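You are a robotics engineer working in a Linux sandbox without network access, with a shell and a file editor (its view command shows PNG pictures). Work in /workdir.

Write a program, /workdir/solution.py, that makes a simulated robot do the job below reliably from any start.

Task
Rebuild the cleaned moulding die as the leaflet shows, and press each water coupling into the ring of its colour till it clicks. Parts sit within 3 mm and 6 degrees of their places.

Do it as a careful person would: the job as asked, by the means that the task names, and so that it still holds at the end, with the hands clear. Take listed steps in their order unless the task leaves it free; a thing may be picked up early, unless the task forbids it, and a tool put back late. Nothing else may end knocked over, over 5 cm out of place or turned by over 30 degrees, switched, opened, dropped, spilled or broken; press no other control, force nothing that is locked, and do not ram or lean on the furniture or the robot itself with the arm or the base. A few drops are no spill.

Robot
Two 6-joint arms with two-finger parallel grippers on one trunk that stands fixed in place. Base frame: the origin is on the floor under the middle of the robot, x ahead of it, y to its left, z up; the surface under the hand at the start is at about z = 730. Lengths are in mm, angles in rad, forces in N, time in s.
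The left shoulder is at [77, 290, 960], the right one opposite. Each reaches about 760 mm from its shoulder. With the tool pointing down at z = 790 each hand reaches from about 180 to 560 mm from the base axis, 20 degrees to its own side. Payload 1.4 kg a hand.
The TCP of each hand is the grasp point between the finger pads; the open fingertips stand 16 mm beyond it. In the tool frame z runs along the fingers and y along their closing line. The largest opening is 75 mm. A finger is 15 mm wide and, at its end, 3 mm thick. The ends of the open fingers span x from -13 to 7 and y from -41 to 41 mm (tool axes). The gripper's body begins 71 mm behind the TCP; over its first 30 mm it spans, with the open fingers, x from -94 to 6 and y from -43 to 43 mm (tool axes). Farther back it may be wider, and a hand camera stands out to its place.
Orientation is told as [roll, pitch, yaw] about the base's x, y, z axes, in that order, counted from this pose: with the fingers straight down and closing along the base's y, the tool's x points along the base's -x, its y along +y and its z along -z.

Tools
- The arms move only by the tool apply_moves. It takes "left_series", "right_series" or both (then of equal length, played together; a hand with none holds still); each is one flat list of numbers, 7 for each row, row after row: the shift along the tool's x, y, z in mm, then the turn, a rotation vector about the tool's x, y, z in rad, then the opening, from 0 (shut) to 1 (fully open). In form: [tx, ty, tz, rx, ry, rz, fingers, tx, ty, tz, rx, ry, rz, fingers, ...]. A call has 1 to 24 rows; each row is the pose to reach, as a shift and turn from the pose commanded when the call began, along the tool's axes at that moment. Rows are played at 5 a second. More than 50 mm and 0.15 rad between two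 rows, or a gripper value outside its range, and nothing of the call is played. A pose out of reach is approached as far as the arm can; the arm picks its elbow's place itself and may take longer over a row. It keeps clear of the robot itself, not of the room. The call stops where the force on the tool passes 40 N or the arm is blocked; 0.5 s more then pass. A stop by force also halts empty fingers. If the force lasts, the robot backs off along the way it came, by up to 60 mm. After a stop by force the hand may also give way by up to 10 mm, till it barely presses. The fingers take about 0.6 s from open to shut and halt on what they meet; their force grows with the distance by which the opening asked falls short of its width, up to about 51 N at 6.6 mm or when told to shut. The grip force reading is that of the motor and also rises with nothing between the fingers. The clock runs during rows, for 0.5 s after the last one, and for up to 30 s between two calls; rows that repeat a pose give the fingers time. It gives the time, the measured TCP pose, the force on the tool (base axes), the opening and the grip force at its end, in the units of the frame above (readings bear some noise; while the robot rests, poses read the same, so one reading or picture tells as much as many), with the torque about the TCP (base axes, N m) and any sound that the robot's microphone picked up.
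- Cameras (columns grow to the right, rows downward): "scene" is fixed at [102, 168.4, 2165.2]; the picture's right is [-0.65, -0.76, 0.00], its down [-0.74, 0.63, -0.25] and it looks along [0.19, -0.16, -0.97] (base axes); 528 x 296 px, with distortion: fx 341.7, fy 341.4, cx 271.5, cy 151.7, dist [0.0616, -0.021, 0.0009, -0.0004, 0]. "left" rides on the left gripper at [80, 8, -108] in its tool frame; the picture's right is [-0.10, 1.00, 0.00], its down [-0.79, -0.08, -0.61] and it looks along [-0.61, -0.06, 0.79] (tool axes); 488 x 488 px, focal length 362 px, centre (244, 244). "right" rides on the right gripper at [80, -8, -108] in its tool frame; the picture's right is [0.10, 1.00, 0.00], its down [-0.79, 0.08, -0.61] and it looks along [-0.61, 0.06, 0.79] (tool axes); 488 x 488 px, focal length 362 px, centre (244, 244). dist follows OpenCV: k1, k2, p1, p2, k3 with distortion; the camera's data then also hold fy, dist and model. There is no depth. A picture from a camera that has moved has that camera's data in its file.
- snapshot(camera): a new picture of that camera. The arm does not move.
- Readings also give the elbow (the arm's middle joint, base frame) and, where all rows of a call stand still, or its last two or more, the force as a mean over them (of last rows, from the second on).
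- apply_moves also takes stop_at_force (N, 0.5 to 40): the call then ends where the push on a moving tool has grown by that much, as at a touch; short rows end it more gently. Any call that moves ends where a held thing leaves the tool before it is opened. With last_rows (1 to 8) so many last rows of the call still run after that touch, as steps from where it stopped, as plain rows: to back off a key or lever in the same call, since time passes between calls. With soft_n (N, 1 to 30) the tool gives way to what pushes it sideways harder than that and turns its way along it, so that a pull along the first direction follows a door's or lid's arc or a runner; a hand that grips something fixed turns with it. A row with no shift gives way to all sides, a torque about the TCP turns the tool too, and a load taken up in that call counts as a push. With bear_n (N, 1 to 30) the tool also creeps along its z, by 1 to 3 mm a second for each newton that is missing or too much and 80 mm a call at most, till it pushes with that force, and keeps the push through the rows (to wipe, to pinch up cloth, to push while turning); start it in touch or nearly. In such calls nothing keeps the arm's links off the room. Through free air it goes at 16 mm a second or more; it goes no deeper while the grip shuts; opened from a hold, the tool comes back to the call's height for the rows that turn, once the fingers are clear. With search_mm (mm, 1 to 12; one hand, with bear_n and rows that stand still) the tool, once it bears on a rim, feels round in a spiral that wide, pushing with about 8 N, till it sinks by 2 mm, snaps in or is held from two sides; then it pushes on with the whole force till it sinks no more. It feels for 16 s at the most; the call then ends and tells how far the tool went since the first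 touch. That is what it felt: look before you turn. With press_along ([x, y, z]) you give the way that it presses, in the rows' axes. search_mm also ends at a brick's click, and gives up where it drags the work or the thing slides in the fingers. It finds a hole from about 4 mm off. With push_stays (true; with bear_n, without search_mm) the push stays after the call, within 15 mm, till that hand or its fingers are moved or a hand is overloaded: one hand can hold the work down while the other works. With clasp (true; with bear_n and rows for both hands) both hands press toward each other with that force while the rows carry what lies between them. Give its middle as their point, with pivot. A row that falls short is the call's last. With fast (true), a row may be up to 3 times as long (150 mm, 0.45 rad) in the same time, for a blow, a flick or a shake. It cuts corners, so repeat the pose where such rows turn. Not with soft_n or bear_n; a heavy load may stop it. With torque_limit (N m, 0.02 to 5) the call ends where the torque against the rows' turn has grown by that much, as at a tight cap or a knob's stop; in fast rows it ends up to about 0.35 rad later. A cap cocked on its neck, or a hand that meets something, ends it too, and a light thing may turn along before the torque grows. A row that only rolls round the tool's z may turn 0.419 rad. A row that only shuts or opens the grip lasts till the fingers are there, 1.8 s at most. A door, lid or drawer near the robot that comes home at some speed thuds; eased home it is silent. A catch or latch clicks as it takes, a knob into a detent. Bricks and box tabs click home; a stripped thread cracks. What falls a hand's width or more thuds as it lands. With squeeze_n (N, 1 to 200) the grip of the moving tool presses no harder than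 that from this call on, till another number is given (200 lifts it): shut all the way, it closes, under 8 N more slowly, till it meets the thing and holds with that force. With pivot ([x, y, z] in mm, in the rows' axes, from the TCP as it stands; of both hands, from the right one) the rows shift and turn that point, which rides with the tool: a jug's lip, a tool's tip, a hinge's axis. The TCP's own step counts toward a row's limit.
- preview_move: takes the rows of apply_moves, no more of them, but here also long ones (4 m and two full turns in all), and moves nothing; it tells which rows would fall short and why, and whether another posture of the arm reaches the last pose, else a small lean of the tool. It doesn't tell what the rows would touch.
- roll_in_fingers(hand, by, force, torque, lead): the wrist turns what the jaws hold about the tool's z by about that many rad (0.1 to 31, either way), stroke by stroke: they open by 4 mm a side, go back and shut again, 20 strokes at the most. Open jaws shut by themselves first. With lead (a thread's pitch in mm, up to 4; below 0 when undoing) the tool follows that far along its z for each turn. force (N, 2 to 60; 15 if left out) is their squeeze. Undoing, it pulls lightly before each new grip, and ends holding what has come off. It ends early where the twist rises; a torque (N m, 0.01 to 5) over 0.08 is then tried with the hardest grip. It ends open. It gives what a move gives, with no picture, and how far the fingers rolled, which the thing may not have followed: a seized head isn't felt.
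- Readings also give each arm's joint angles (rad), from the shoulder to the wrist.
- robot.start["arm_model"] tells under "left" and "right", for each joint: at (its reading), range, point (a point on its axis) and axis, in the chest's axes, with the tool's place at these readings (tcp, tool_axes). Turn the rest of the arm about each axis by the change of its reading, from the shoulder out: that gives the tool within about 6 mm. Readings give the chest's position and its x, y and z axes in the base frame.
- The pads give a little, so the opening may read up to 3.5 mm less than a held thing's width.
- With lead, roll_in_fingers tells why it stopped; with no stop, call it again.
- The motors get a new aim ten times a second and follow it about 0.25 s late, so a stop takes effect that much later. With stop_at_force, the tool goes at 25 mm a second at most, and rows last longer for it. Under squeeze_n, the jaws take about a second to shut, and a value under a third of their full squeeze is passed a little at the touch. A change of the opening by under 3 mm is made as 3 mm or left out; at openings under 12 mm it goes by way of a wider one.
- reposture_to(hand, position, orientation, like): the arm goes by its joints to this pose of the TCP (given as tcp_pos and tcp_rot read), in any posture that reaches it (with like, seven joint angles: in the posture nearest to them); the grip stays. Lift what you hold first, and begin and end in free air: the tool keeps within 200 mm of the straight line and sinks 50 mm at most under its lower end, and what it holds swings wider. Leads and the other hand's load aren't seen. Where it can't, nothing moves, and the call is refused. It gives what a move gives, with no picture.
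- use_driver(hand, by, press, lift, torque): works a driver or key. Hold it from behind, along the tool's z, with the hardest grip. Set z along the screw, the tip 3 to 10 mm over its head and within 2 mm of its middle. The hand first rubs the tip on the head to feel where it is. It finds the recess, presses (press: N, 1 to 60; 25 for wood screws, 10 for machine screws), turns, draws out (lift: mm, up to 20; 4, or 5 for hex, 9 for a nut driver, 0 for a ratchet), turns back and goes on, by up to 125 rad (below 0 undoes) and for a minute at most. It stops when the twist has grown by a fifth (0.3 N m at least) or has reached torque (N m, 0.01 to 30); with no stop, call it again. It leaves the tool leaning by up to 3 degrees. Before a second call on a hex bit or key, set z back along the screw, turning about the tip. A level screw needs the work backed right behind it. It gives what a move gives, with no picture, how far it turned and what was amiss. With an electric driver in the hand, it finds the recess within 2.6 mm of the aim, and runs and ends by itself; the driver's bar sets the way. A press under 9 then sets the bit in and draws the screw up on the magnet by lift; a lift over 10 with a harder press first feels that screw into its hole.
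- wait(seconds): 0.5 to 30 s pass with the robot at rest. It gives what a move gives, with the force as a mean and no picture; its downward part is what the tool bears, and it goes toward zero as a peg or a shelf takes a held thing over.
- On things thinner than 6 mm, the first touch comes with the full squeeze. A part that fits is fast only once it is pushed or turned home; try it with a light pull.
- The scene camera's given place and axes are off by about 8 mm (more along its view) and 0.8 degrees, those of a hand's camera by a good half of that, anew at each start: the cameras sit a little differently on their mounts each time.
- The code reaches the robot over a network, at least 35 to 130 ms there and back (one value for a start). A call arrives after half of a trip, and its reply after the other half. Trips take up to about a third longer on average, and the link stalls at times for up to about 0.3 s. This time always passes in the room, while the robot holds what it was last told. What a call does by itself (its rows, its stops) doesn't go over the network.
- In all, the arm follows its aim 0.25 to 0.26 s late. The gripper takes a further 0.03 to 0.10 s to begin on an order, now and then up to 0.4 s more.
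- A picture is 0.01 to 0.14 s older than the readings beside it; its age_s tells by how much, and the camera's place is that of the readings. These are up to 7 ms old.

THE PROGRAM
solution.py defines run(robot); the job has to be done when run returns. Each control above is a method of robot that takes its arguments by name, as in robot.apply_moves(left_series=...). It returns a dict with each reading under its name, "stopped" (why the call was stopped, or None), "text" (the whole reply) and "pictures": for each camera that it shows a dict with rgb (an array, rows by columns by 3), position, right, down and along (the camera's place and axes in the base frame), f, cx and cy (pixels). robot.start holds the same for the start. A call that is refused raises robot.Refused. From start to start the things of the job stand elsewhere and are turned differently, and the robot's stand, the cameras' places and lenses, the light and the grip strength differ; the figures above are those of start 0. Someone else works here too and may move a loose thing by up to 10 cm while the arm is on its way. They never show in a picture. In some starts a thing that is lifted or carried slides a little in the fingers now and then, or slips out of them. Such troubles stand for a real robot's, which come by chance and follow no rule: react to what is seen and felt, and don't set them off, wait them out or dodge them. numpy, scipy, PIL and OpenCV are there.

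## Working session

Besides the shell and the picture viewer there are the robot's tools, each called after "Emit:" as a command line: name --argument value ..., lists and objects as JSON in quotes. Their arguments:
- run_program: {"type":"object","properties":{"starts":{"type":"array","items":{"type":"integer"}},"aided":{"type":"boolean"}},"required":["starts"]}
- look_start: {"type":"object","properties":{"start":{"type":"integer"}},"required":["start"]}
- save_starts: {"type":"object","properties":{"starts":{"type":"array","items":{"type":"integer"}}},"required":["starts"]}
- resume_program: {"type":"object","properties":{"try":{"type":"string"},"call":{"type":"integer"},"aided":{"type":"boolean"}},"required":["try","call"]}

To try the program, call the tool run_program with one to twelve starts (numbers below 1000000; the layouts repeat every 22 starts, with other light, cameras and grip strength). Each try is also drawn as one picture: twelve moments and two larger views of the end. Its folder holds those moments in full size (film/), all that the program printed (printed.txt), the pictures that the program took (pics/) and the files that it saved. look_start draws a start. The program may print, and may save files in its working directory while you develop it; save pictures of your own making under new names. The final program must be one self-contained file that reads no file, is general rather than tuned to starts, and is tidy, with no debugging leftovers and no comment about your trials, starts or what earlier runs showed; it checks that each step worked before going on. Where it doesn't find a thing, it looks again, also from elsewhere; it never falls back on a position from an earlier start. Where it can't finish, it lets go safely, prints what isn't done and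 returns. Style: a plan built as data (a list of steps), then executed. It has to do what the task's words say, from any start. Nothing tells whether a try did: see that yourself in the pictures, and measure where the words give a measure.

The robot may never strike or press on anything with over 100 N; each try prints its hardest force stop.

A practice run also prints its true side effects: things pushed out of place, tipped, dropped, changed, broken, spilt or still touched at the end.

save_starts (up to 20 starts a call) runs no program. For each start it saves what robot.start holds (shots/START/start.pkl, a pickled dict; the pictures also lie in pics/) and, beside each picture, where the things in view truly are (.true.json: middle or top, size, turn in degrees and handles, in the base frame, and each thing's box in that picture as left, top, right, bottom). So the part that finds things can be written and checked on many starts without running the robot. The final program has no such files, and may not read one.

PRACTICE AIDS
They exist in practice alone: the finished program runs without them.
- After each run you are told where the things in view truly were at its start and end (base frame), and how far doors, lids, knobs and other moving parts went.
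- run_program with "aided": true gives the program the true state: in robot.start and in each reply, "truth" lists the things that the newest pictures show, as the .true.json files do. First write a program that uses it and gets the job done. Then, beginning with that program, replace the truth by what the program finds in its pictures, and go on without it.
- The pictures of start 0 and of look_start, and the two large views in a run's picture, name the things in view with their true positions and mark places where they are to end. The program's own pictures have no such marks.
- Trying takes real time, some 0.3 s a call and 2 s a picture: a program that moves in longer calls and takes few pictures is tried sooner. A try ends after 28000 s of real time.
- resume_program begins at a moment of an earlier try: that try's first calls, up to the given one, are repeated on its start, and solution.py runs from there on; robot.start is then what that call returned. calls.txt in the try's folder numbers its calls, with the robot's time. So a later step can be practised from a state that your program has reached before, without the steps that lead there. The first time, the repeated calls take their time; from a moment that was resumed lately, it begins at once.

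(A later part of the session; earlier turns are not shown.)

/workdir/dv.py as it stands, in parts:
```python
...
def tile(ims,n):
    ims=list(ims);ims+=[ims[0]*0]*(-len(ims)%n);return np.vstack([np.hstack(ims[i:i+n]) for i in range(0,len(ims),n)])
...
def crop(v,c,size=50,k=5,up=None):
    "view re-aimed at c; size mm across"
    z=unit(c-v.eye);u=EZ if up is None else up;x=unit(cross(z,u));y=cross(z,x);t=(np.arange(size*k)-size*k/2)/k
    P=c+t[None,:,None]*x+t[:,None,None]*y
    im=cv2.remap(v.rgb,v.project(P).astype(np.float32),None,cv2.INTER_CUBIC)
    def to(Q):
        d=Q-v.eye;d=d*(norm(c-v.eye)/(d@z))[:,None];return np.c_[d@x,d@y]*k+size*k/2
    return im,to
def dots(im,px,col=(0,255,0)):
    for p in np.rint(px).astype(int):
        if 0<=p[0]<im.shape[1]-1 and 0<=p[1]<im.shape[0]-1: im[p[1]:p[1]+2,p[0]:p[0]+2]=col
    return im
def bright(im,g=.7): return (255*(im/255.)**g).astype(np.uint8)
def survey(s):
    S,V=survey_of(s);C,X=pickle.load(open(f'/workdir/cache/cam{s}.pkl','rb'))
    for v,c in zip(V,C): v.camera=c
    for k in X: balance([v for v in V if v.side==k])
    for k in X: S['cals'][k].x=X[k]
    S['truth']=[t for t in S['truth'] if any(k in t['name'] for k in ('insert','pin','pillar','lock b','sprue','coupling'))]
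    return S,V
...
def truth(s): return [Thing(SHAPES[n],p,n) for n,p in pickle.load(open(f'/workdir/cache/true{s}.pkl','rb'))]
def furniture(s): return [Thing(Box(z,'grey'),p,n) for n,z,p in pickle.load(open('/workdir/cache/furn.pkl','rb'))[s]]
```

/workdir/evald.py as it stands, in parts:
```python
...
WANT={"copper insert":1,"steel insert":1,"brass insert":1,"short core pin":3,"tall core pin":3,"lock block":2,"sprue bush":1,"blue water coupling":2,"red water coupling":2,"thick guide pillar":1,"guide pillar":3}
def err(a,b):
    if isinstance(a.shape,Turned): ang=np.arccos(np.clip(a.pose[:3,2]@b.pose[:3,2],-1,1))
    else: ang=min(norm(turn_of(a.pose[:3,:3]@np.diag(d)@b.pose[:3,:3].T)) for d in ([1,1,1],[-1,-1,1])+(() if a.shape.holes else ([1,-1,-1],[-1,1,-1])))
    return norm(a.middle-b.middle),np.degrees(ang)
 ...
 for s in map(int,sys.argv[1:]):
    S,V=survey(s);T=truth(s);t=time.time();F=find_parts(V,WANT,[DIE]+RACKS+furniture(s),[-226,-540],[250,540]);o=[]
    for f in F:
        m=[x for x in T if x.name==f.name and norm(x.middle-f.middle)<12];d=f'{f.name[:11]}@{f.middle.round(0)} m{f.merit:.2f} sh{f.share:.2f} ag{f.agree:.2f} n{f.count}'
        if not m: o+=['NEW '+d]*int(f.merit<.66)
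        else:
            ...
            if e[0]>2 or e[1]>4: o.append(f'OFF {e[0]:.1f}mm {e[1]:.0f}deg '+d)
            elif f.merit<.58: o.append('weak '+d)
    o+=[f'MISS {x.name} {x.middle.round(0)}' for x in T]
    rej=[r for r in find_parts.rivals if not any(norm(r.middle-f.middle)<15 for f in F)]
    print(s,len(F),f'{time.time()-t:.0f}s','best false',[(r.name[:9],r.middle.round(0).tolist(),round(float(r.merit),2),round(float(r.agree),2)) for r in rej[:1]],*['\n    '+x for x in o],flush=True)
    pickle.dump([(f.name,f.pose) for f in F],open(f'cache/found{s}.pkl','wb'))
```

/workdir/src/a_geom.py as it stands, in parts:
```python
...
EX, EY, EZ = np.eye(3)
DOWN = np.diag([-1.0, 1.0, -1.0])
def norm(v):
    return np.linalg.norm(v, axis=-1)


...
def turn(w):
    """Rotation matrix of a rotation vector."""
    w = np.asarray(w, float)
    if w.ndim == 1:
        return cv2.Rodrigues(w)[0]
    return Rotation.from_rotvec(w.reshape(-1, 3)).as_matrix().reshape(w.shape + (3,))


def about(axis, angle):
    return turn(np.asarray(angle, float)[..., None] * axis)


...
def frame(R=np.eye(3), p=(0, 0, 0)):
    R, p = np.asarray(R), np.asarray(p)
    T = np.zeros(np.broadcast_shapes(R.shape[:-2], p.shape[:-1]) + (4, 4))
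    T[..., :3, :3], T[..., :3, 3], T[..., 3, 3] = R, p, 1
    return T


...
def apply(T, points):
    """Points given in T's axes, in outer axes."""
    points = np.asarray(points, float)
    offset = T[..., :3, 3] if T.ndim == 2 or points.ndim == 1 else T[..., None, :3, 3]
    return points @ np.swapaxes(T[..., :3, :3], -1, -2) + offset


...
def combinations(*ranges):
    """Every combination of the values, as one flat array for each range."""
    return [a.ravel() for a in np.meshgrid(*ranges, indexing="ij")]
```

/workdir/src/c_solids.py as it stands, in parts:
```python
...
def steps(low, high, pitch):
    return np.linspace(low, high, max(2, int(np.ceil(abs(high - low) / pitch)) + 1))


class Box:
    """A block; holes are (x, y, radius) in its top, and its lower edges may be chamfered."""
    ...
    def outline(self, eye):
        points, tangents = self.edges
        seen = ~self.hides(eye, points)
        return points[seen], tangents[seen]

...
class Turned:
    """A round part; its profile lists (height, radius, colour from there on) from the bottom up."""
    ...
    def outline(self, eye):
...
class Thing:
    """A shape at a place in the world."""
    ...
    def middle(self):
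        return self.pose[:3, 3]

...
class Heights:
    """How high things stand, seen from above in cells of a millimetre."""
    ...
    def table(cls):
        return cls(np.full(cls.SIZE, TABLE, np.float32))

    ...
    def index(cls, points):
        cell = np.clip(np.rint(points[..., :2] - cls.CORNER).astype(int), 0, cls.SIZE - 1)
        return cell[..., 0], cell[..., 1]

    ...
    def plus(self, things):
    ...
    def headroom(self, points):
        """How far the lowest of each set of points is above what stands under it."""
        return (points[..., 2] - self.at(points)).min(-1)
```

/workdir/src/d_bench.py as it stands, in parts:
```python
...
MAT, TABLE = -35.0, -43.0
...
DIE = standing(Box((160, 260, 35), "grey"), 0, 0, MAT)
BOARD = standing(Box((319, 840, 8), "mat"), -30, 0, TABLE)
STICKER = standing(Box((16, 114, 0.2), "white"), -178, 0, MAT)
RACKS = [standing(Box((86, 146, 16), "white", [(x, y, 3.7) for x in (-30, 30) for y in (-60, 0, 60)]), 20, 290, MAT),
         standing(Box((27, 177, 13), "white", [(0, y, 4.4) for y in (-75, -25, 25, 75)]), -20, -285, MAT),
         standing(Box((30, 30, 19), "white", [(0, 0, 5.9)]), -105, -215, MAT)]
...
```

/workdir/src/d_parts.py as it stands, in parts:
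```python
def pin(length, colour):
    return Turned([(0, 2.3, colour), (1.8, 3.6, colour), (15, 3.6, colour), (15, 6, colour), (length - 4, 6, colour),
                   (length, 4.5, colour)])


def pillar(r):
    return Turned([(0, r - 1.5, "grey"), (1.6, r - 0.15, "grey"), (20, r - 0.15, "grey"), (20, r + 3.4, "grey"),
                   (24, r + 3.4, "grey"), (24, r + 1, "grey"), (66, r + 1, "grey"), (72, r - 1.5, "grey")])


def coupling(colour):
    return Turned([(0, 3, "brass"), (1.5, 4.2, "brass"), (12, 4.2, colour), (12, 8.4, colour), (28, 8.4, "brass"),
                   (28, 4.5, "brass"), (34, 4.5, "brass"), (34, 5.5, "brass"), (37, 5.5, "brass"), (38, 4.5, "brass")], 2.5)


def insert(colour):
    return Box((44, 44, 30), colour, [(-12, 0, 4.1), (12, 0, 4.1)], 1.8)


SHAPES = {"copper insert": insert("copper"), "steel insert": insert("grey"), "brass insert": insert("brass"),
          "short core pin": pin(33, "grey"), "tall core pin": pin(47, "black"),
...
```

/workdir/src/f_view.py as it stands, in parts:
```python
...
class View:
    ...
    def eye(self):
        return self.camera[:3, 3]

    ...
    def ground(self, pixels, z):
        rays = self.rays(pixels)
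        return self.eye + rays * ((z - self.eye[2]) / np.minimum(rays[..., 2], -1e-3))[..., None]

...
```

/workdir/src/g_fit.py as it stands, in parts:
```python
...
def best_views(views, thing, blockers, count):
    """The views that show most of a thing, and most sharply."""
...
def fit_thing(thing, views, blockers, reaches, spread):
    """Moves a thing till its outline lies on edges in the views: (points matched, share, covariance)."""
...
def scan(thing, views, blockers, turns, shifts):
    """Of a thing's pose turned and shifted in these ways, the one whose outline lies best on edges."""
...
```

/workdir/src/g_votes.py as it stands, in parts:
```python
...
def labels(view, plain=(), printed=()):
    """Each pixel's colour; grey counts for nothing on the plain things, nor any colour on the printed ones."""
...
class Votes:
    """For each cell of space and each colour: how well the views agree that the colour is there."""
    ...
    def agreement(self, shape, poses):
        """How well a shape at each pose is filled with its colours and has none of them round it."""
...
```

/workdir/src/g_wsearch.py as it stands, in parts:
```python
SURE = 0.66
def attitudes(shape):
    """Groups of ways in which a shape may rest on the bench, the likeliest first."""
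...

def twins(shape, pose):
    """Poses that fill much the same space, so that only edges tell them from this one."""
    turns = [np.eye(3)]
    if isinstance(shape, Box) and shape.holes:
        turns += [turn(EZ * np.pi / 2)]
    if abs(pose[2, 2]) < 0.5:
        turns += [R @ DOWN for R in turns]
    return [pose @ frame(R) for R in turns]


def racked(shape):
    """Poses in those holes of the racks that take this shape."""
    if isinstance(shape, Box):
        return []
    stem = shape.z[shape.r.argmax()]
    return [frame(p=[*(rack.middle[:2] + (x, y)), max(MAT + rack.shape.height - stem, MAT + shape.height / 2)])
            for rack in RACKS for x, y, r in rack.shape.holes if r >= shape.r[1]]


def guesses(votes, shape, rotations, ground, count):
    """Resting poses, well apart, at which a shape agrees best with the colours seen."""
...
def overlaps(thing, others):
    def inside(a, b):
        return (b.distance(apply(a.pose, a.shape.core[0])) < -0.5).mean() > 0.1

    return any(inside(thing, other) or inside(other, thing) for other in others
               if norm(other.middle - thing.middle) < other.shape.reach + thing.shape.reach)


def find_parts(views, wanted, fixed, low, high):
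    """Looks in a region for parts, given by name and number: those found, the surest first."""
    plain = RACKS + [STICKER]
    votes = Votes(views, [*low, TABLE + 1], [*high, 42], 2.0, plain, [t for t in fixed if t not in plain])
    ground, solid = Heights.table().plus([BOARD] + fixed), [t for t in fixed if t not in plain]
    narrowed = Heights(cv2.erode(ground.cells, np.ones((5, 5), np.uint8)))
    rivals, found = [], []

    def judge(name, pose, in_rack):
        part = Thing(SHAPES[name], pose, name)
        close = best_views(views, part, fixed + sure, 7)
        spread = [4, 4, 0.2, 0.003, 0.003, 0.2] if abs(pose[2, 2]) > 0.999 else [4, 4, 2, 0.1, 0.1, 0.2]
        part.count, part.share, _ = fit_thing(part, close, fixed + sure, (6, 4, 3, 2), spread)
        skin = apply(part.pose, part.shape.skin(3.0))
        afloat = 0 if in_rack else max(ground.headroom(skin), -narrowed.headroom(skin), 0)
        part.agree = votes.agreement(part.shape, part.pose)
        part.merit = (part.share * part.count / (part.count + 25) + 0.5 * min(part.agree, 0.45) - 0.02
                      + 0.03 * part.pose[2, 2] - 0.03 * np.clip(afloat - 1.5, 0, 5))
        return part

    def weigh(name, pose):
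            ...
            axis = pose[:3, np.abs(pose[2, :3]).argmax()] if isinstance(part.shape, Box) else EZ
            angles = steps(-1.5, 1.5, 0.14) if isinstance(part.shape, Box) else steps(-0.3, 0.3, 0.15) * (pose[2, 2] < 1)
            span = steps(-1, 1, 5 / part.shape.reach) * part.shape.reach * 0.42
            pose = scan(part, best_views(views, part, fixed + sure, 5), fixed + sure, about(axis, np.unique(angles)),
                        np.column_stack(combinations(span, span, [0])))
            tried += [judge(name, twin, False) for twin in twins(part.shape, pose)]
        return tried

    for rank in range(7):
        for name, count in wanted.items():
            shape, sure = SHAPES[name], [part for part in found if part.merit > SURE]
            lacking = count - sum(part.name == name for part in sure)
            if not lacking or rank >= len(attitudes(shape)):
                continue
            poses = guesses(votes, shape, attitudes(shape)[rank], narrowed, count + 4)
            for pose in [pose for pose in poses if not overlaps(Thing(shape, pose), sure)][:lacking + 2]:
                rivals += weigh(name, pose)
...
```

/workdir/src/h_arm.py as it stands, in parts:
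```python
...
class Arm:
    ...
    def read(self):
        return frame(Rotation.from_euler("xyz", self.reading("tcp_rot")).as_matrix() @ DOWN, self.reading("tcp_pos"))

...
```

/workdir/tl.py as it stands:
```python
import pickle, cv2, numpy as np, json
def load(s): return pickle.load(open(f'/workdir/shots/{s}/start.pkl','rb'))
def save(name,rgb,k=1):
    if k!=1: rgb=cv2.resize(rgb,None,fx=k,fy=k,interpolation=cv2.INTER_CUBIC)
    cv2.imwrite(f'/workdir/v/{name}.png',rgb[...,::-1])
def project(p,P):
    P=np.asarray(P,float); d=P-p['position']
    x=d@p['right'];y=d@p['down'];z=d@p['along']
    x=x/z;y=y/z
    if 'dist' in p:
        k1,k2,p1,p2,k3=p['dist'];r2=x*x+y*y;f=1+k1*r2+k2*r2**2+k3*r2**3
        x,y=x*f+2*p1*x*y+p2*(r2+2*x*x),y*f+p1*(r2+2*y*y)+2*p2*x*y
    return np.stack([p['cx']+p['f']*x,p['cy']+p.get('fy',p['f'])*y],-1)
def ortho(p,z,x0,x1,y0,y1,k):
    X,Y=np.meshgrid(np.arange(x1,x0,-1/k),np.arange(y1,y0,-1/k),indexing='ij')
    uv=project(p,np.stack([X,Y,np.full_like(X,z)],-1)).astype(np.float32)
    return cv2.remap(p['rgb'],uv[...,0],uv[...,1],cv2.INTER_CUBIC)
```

```bash
cd /workdir; cat > t2.py <<'E'
exec(open('dv.py').read())
ims=[]
for s,name,p in ((8,'thick guide pillar',(31,-283)),(4,'thick guide pillar',(27,-303)),(8,'short core pin',(-104,416)),(5,'short core pin',(135,421))):
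    S,V=survey(s);T=truth(s);t=min(T,key=lambda t:norm(t.middle[:2]-p));B=[DIE]+RACKS+furniture(s)
    W=Votes(V,[p[0]-60,p[1]-60,TABLE+1],[p[0]+60,p[1]+60,42],2.,RACKS,[DIE]+B[-2:]);g=Heights.table().plus([BOARD]+B)
    print(t.middle,W.agreement(t.shape,t.pose),fit_thing(t,best_views(V,t,B,7),B,(3,2),[4,4,.2,.003,.003,.2])[:2],[(x[:3,3].round(0),W.agreement(t.shape,x)) for x in guesses(W,t.shape,np.eye(3)[None],g,3)])
    pal=np.array([(0,0,0),(0,90,0),(90,0,90),(200,200,200),(160,0,200),(255,220,0),(255,120,0),(255,0,0),(0,90,255)],np.uint8)
    L=best_views(V,t,B,6)
    for v in L: im,to=crop(v,t.middle,90,3);ims.append(dots(bright(im,.7),to(t.outline(v.eye)[0])))
    for v in L:
        r=v.rgb;v.rgb=pal[labels(v,RACKS,[DIE]+B[-2:])];ims.append(crop(v,t.middle,90,3)[0]);v.rgb=r
save('m',tile(ims,6),.8)
E
(ulimit -v 2500000; timeout 550 python3 t2.py)
```

```text
[  31.058 -284.935    1.368] 0.27277696 (705, 0.6456043956043956) [(array([  91., -297.,    1.]), np.float32(0.29212445)), (array([  29., -283.,    1.]), np.float32(0.2543773)), (array([  75., -315.,   22.]), np.float32(0.07383993))]
[  27.187 -302.928    1.192] 0.2869392 (739, 0.6712079927338783) [(array([  25., -303.,    1.]), np.float32(0.30329245))]
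[-104.434  415.939  -17.92 ] 0.12093803 (402, 0.7628083491461101) [(array([-102.,  418.,  -18.]), np.float32(0.24188323)), (array([-106.,  408.,  -18.]), np.float32(0.099887274)), (array([-112.,  426.,  -26.]), np.float32(0.09255878))]
[135.136 421.649 -26.104] 0.18638101 (375, 0.7396449704142012) [(array([133., 419., -20.]), np.float32(0.33420402)), (array([127., 383., -18.]), np.float32(0.08311601)), (array([137., 429., -26.]), np.float32(0.077783994))]
```

View /workdir/v/m.png

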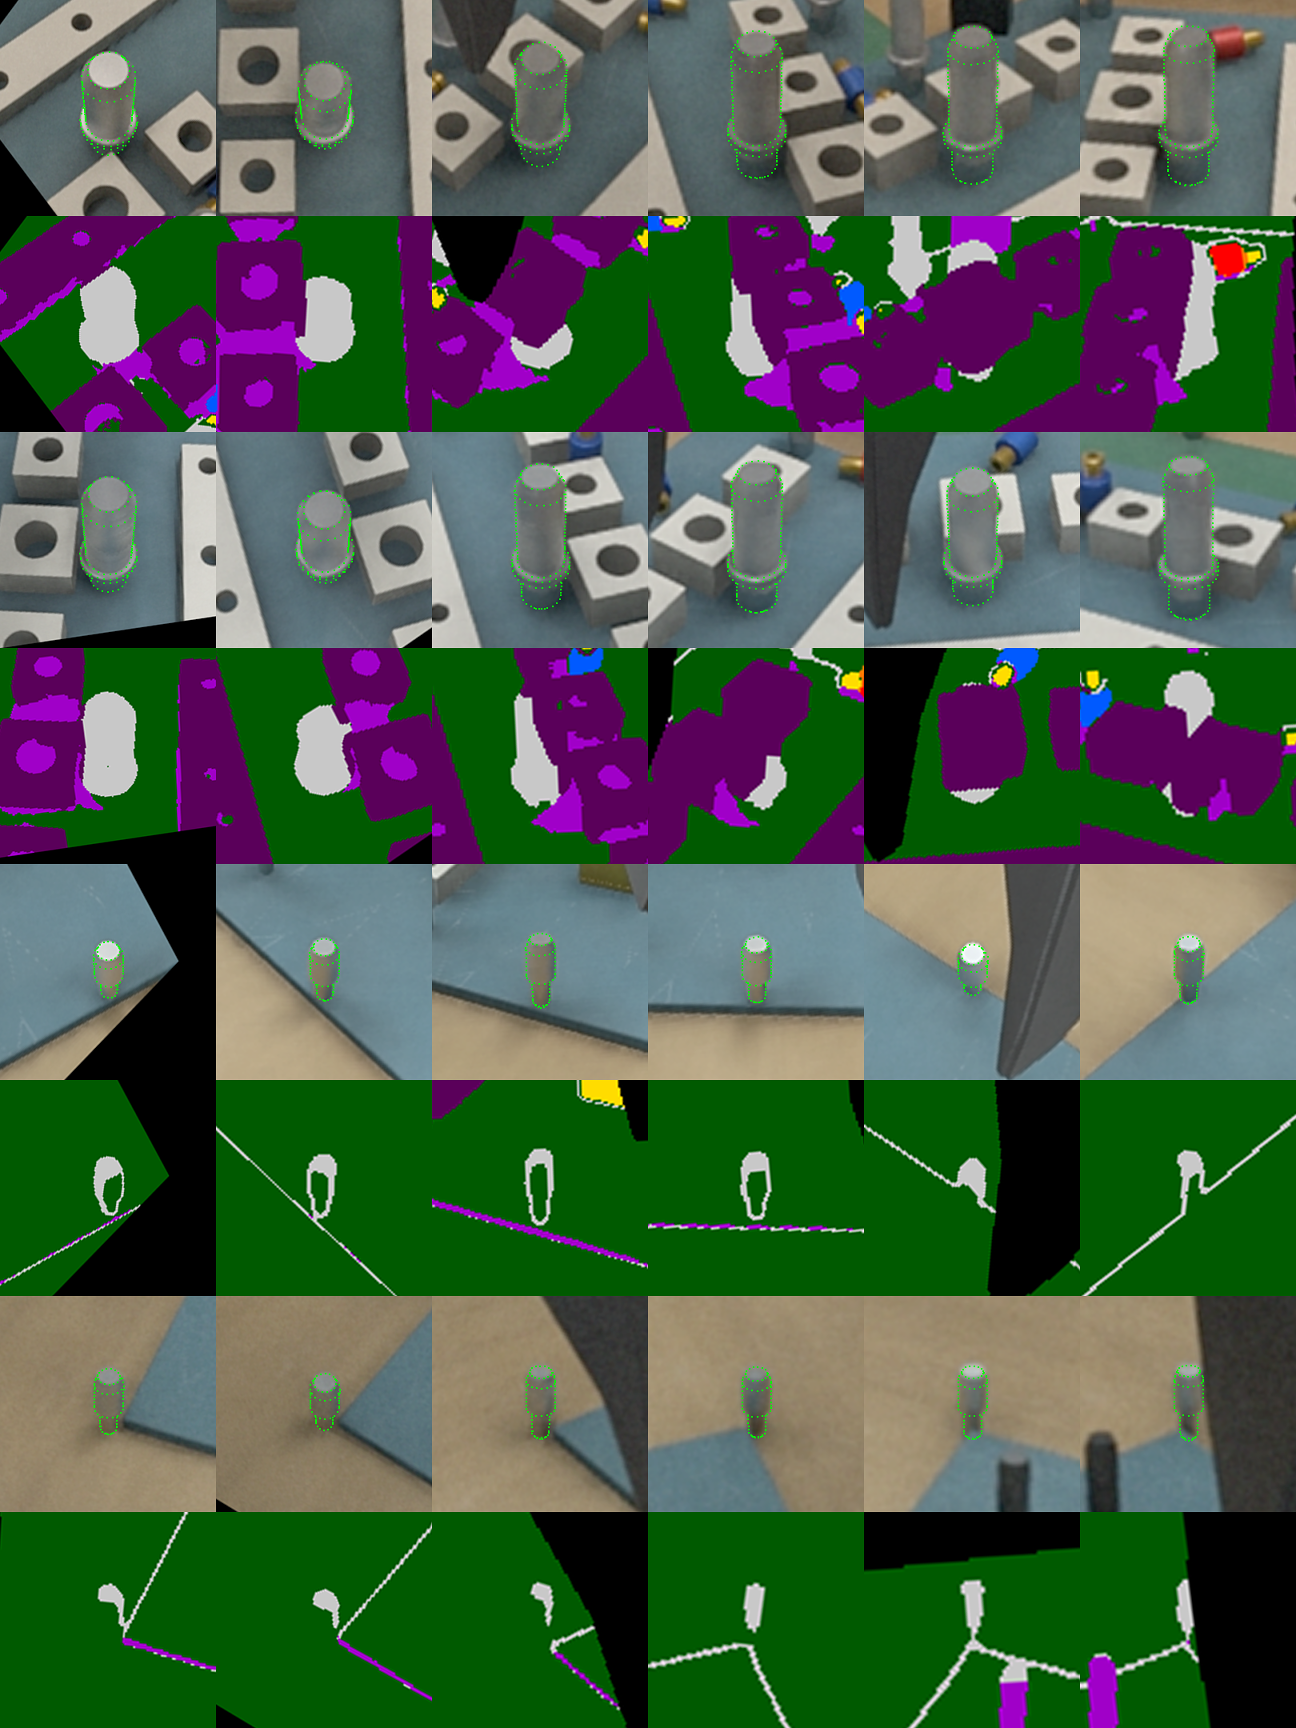

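```bash
cd /workdir; python3 - <<'E'
s=open('/workdir/src/g_wsearch.py').read()
s=s.replace("[4, 4, 0.2, 0.003, 0.003, 0.2]","[4, 4, 3, 0.003, 0.003, 0.2]")
a=s.index('    for rank in range(7):')
s=s[:a]+'''    def choose():
        chosen = []
        for part in sorted(rivals, key=lambda part: -part.merit):
            if sum(c.name == part.name for c in chosen) < wanted[part.name] and not overlaps(part, chosen + solid):
                chosen.append(part)
        return chosen

    for rank in range(7):
        for name, count in wanted.items():
            shape, misses = SHAPES[name], 0
            if sum(part.name == name for part in sure) == count or rank >= len(attitudes(shape)):
                continue
            poses = [(pose, False) for pose in guesses(votes, shape, attitudes(shape)[rank], narrowed, 16)]
            poses += [(pose, True) for pose in racked(shape) if rank == 0 and votes.agreement(shape, pose) > 0.04]
            for pose, in_rack in poses:
                if overlaps(Thing(shape, pose), sure) or misses > (8 if rank == 0 else 2) and not in_rack:
                    continue
                tried = [judge(name, pose, True)] if in_rack else weigh(name, pose)
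                rivals += tried
                misses += max(part.merit for part in tried) < SURE
                sure = [part for part in choose() if part.merit > SURE]
                if misses and sum(part.name == name for part in sure) == count:
                    break
    find_parts.rivals = sorted(rivals, key=lambda part: -part.merit)
    return choose()
'''
s=s.replace("rivals, found = [], []","rivals, sure = [], []")
open('/workdir/src/g_wsearch.py','w').write(s)
E
sed -i 's/^WANT=.*/WANT={"copper insert":1,"brass insert":1,"steel insert":1,"lock block":2,"sprue bush":1,"blue water coupling":2,"red water coupling":2,"guide pillar":3,"thick guide pillar":1,"tall core pin":3,"short core pin":3}/' evald.py
(ulimit -v 2500000; export OMP_NUM_THREADS=1; timeout 560 python3 evald.py 0 1 2 3 4 5 6 7 8 9 >o1 2>&1 & timeout 560 python3 evald.py 10 11 12 13 14 15 16 17 18 19 >o2 2>&1; wait; cat o1 o2)
```

```text
0 20 9s best false [('sprue bus', [115.0, -237.0, -19.0], 0.35, 0.27)]
1 20 12s best false [('thick gui', [60.0, -310.0, 18.0], 0.38, 0.25)] 
    OFF 0.8mm 10deg red water c@[  34. -168.  -27.] m0.72 sh0.54 ag0.47 n509
2 20 9s best false [('tall core', [59.0, -360.0, -5.0], 0.37, 0.12)]
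3 20 25s best false [('sprue bus', [106.0, -434.0, -29.0], 0.35, 0.27)]
4 20 21s best false [('short cor', [194.0, -242.0, -28.0], 0.44, 0.24)] 
    OFF 0.9mm 180deg blue water @[  71. -234.  -16.] m0.70 sh0.62 ag0.32 n399
5 20 8s best false [('red water', [148.0, -291.0, -23.0], 0.31, 0.15)]
6 20 17s best false [('guide pil', [120.0, -459.0, -11.0], 0.41, 0.26)]
7 20 12s best false [('blue wate', [242.0, -532.0, -23.0], 0.31, 0.07)] 
    OFF 1.4mm 14deg short core @[-118.  474.  -36.] m0.75 sh0.60 ag0.53 n291 
    OFF 0.3mm 90deg copper inse@[  9. 426. -21.] m0.70 sh0.58 ag0.28 n529
8 20 16s best false [('tall core', [48.0, -281.0, -5.0], 0.37, 0.15)]
9 20 8s best false [('blue wate', [34.0, -330.0, -16.0], 0.29, 0.06)]
10 20 33s best false [('short cor', [93.0, -423.0, -28.0], 0.59, 0.27)] 
    OFF 2.2mm 6deg guide pilla@[  93. -444.   -9.] m0.67 sh0.48 ag0.43 n451 
    OFF 1.4mm 14deg short core @[-211.  370.  -36.] m0.65 sh0.50 ag0.53 n217
11 20 10s best false [('thick gui', [60.0, -310.0, 18.0], 0.34, 0.28)]
12 20 10s best false [('sprue bus', [54.0, -176.0, -18.0], 0.35, 0.22)] 
    OFF 1.0mm 5deg blue water @[  67. -175.  -27.] m0.67 sh0.53 ag0.36 n504
13 20 11s best false [('short cor', [156.0, -143.0, -28.0], 0.46, 0.16)]
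14 20 15s best false [('thick gui', [174.0, -52.0, -28.0], 0.44, 0.4)] 
    OFF 0.6mm 88deg lock block@[ 163. -255.  -28.] m0.85 sh0.67 ag0.43 n383 
    NEW thick guide@[196. -52. -31.] m0.54 sh0.35 ag0.46 n384 
    MISS thick guide pillar [ 187. -232.   -7.] 
    MISS guide pillar [193. -53. -34.]
15 20 14s best false [('thick gui', [60.0, -310.0, 18.0], 0.38, 0.29)]
16 20 8s best false [('sprue bus', [63.0, -392.0, -18.0], 0.34, 0.23)] 
    OFF 1.4mm 179deg blue water @[112. -76. -27.] m0.69 sh0.67 ag0.19 n295
17 20 18s best false [('short cor', [170.0, -356.0, -28.0], 0.44, 0.28)] 
    OFF 3.3mm 9deg guide pilla@[ 196. -357.  -31.] m0.52 sh0.38 ag0.39 n408
18 20 12s best false [('red water', [59.0, -230.0, -6.0], 0.36, 0.2)]
19 20 10s best false [('tall core', [125.0, -270.0, -13.0], 0.34, 0.22)]
```

```bash
cd /workdir; python3 - <<'E'
s=open('/workdir/src/g_wsearch.py').read()
a=s.index('def twins(');b=s.index('def racked(')
s=s[:a]+'''def twins(part):
    """Other names and poses that fill much the same space, so that only edges tell them from this one."""
    if isinstance(part.shape, Turned):
        turns = [DOWN]
    elif part.shape.holes:
        turns = [turn(EZ * np.pi / 2)]
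    else:
        turns = [*about(EY, np.arange(1, 4) * np.pi / 2)]
    kin = [name for name in SHAPES if name != part.name and "pillar" in name and "pillar" in part.name]
    return [(part.name, part.pose @ frame(R)) for R in turns] + [(name, part.pose) for name in kin]


'''+s[b:]
a=s.index('def find_parts(')
s=s[:a]+'''class Search:
    """A search for parts in a region: colours suggest where they are, and edges decide."""

    def __init__(self, views, known, low, high):
        plain = RACKS + [STICKER]
        self.views, self.known, self.solid = views, known, [thing for thing in known if thing not in plain]
        self.votes = Votes(views, [*low, TABLE + 1], [*high, 42], 2.0, plain, self.solid)
        self.ground = Heights.table().plus([BOARD] + known)
        self.narrowed = Heights(cv2.erode(self.ground.cells, np.ones((5, 5), np.uint8)))
        self.rivals, self.sure = [], []

    def judge(self, name, pose):
        """The part fitted from this pose, with its merit."""
        part, others = Thing(SHAPES[name], pose, name), self.known + self.sure
        tilt = 0.003 if abs(pose[2, 2]) > 0.9999 else 0.1
        count, share, _ = fit_thing(part, best_views(self.views, part, others, 7), others, (6, 4, 3, 2), [4, 4, 3, tilt, tilt, 0.2])
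        skin = apply(part.pose, part.shape.skin(3.0))
        afloat = max(self.ground.headroom(skin), -self.narrowed.headroom(skin))
        afloat = min([afloat] + [norm(seat[:3, 3] - part.middle) for seat in racked(part.shape)])
        part.merit = (share * count / (count + 25) + 0.5 * min(self.votes.agreement(part.shape, part.pose), 0.45)
                      + 0.03 * (part.pose[2, 2] - np.clip(afloat - 1.5, 0, 5)) - 0.02)
        return part

    def weigh(self, name, pose):
        """The likeliest readings of what lies near this pose."""
        best, others = self.judge(name, pose), self.known + self.sure
        if best.merit < SURE:
            part, boxy = Thing(best.shape, pose), isinstance(best.shape, Box)
            axis = pose[:3, np.abs(pose[2, :3]).argmax()] if boxy else EZ
            angles = steps(-1.5, 1.5, 0.14) if boxy else np.unique(steps(-0.3, 0.3, 0.15) * (abs(pose[2, 2]) < 1))
            span = steps(-0.42 * part.shape.reach, 0.42 * part.shape.reach, 2.1)
            pose = scan(part, best_views(self.views, part, others, 5), others, about(axis, angles),
                        np.column_stack(combinations(span, span, [0])))
            best = max(best, self.judge(name, pose), key=lambda part: part.merit)
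        return [best] + [self.judge(*twin) for twin in twins(best) if best.merit > 0.4]

    def choose(self, wanted):
        chosen = []
        for part in sorted(self.rivals, key=lambda part: -part.merit):
            if sum(c.name == part.name for c in chosen) < wanted.count(part.name) and not overlaps(part, chosen + self.solid):
                chosen.append(part)
        return chosen

    def find(self, wanted):
        """The best reading for each name in a list, the surest first."""
        def complete(name):
            return sum(part.name == name for part in self.sure) == wanted.count(name)

        for rank in range(7):
            for name, shape in SHAPES.items():
                if complete(name) or rank >= len(attitudes(shape)):
                    continue
                poses = [pose for pose in racked(shape) if rank == 0 and self.votes.agreement(shape, pose) > 0.1]
                patience = len(poses) + (8 if rank == 0 else 3)
                for pose in poses + guesses(self.votes, shape, attitudes(shape)[rank], self.narrowed, 16):
                    if patience > 0 and not complete(name) and not overlaps(Thing(shape, pose), self.sure):
                        tried = self.weigh(name, pose)
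                        self.rivals += tried
                        patience -= max(part.merit for part in tried) < SURE
                        self.sure = [part for part in self.choose(wanted) if part.merit > SURE]
        return self.choose(wanted)
'''
open('/workdir/src/g_wsearch.py','w').write(s)
s=open('/workdir/src/d_parts.py').read()
a=s.index('SHAPES = ')
s=s[:a]+'''SPRUE = Turned([(0, 4.5, "brass"), (1.3, 5.6, "brass"), (18, 5.6, "brass"), (18, 14, "brass"), (30, 14, "brass"),
                (31, 13.3, "brass")], 2.6)

# In the order in which they are easiest to tell from everything else.
SHAPES = {"copper insert": insert("copper"), "brass insert": insert("brass"), "steel insert": insert("grey"),
          "lock block": Box((31.5, 17.5, 29.8), "black", (), 1.9), "sprue bush": SPRUE,
          "blue water coupling": coupling("blue"), "red water coupling": coupling("red"),
          "guide pillar": pillar(7), "thick guide pillar": pillar(9),
          "tall core pin": pin(47, "black"), "short core pin": pin(33, "grey")}
'''
open('/workdir/src/d_parts.py','w').write(s)
s=open('/workdir/evald.py').read()
s=s.replace("F=find_parts(V,WANT,[DIE]+RACKS+furniture(s),[-226,-540],[250,540])","Q=Search(V,[DIE]+RACKS+furniture(s),[-226,-540],[250,540]);F=Q.find([k for k,n in WANT.items() for _ in range(n)])")
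s=s.replace(" sh{f.share:.2f} ag{f.agree:.2f} n{f.count}","").replace("find_parts.rivals","sorted(Q.rivals,key=lambda r:-r.merit)").replace(",round(float(r.agree),2)","").replace("f.merit<.58","f.merit<.66").replace("+(() if a.shape.holes else ([1,-1,-1],[-1,1,-1]))","")
open('/workdir/evald.py','w').write(s)
E
(ulimit -v 2500000; export OMP_NUM_THREADS=1; timeout 560 python3 evald.py 0 1 2 3 4 5 6 7 8 9 >o1 2>&1 & timeout 560 python3 evald.py 10 11 12 13 14 15 16 17 18 19 >o2 2>&1; wait; cat o1 o2)
```

```text
0 20 9s best false [('tall core', [60.0, -261.0, -5.0], 0.25)]
1 20 15s best false [('tall core', [27.0, 426.0, -34.0], 0.37)] 
    OFF 0.8mm 10deg red water c@[  34. -168.  -27.] m0.73 
    weak tall core p@[-172.  428.  -19.] m0.66
2 20 9s best false [('tall core', [59.0, -360.0, -5.0], 0.37)]
3 20 23s best false [('sprue bus', [106.0, -434.0, -29.0], 0.35)] 
    weak red water c@[ 129. -430.  -35.] m0.66 
    weak guide pilla@[  21. -267.    1.] m0.63 
    weak red water c@[ -20. -210.  -13.] m0.63
4 20 15s best false [('short cor', [188.0, -234.0, -26.0], 0.5)] 
    OFF 0.9mm 180deg blue water @[  71. -234.  -15.] m0.70
5 20 8s best false [('red water', [148.0, -291.0, -23.0], 0.31)]
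6 20 16s best false [('guide pil', [120.0, -459.0, -11.0], 0.41)] 
    weak guide pilla@[ 127. -473.  -34.] m0.64
7 20 12s best false [('blue wate', [242.0, -532.0, -23.0], 0.31)] 
    OFF 0.0mm 90deg copper inse@[  9. 426. -21.] m0.82 
    OFF 1.2mm 13deg short core @[-118.  474.  -37.] m0.70
8 20 15s best false [('tall core', [60.0, -260.0, -5.0], 0.32)] 
    weak red water c@[109.  74. -27.] m0.65
9 20 7s best false [('tall core', [-105.0, -215.0, -7.0], 0.3)]
10 20 30s best false [('short cor', [93.0, -423.0, -28.0], 0.58)] 
    OFF 0.0mm 90deg steel inser@[-73. 430. -21.] m0.76 
    OFF 1.6mm 176deg red water c@[ 141. -302.  -31.] m0.71 
    OFF 1.4mm 14deg short core @[-211.  370.  -36.] m0.65 
    weak tall core p@[115. 339. -12.] m0.58
11 20 9s best false [('tall core', [60.0, -360.0, -6.0], 0.27)]
12 20 9s best false [('red water', [119.0, -348.0, -16.0], 0.21)] 
    OFF 1.0mm 176deg red water c@[ 127. -359.  -27.] m0.77 
    OFF 1.0mm 5deg blue water @[  67. -175.  -27.] m0.67
13 20 10s best false [('tall core', [-105.0, -215.0, -7.0], 0.31)] 
    OFF 0.0mm 90deg brass inser@[ 23. 425. -21.] m0.84
14 20 9s best false [('tall core', [-105.0, -215.0, -7.0], 0.34)] 
    OFF 0.6mm 92deg lock block@[ 163. -255.  -28.] m0.85
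15 20 11s best false [('tall core', [21.0, 136.0, -14.0], 0.32)] 
    OFF 0.6mm 180deg red water c@[ -20. -360.  -14.] m0.81 
    OFF 0.0mm 90deg steel inser@[  4. 427. -21.] m0.80
16 20 8s best false [('tall core', [60.0, -361.0, -5.0], 0.32)] 
    OFF 1.5mm 179deg blue water @[112. -76. -27.] m0.69
17 20 11s best false [('short cor', [170.0, -356.0, -28.0], 0.44)]
18 20 11s best false [('tall core', [-105.0, -215.0, -7.0], 0.36)] 
    OFF 0.4mm 179deg red water c@[  69. -236.  -15.] m0.71
19 20 9s best false [('tall core', [-105.0, -215.0, -7.0], 0.29)] 
    OFF 0.9mm 92deg lock block@[ 140. -266.  -24.] m0.79
```

```bash
cd /workdir; ls -la; wc -l src/*.py survey_run.py dv.py evald.py
```

```text
total 44900
drwxr-xr-x 10 agent agent     4096 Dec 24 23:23 .
drwxr-xr-x 22 root  root      4096 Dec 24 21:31 ..
drwxr-xr-x  2 agent agent     4096 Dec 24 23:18 cache
-rw-r--r--  1 agent agent      577 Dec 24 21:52 cal0.txt
-rw-r--r--  1 agent agent     1674 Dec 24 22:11 calib_run.py
-rw-r--r--  1 agent agent     3064 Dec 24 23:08 dv.py
-rw-r--r--  1 agent agent     1520 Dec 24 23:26 evald.py
-rw-r--r--  1 agent agent     2071 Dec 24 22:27 exp1.py
-rw-r--r--  1 agent agent     1164 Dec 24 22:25 fing.py
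-rw-r--r--  1 agent agent     2503 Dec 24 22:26 fing2.py
-rw-r--r--  1 agent agent     1437 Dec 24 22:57 fitgen.py
-rw-r--r--  1 agent agent 45724213 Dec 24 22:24 meanpics.pkl
-rw-r--r--  1 agent agent     2749 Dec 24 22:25 mounts.pkl
-rw-r--r--  1 agent agent     1165 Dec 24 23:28 o1
-rw-r--r--  1 agent agent     1401 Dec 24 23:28 o2
drwxr-xr-x  3 agent agent     4096 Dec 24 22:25 old
drwxr-xr-x  2 agent agent     4096 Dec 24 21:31 pics
-rw-r--r--  1 agent agent      414 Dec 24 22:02 probe.py
-rw-r--r--  1 agent agent     2243 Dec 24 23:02 prof.py
-rw-r--r--  1 agent agent     1258 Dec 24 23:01 recal.py
drwxr-xr-x 32 agent agent     4096 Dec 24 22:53 runs
drwxr-xr-x 22 agent agent     4096 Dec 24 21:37 shots
-rw-r--r--  1 agent agent    42633 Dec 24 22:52 solution.py
drwxr-xr-x  2 agent agent     4096 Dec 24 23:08 src
drwxr-xr-x  3 agent agent     4096 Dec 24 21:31 start0
-rw-r--r--  1 agent agent     3199 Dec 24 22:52 survey_run.py
-rw-r--r--  1 agent agent     1437 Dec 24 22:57 t1.py
-rw-r--r--  1 agent agent     1005 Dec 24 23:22 t2.py
-rw-r--r--  1 agent agent      879 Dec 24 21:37 tl.py
-rw-r--r--  1 agent agent    78015 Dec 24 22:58 truth.pkl
-rw-r--r--  1 agent agent      913 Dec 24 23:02 truthfit.py
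drwxr-xr-x  2 agent agent     4096 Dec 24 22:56 v
  100 src/a_geom.py
  141 src/b_arm.py
  213 src/c_solids.py
   45 src/d_bench.py
   30 src/d_parts.py
   57 src/e_hand.py
  173 src/f_view.py
   58 src/g_fit.py
  104 src/g_votes.py
  132 src/g_wsearch.py
  146 src/h_arm.py
   45 src/i_look.py
   45 survey_run.py
   50 dv.py
   20 evald.py
 1359 total
```

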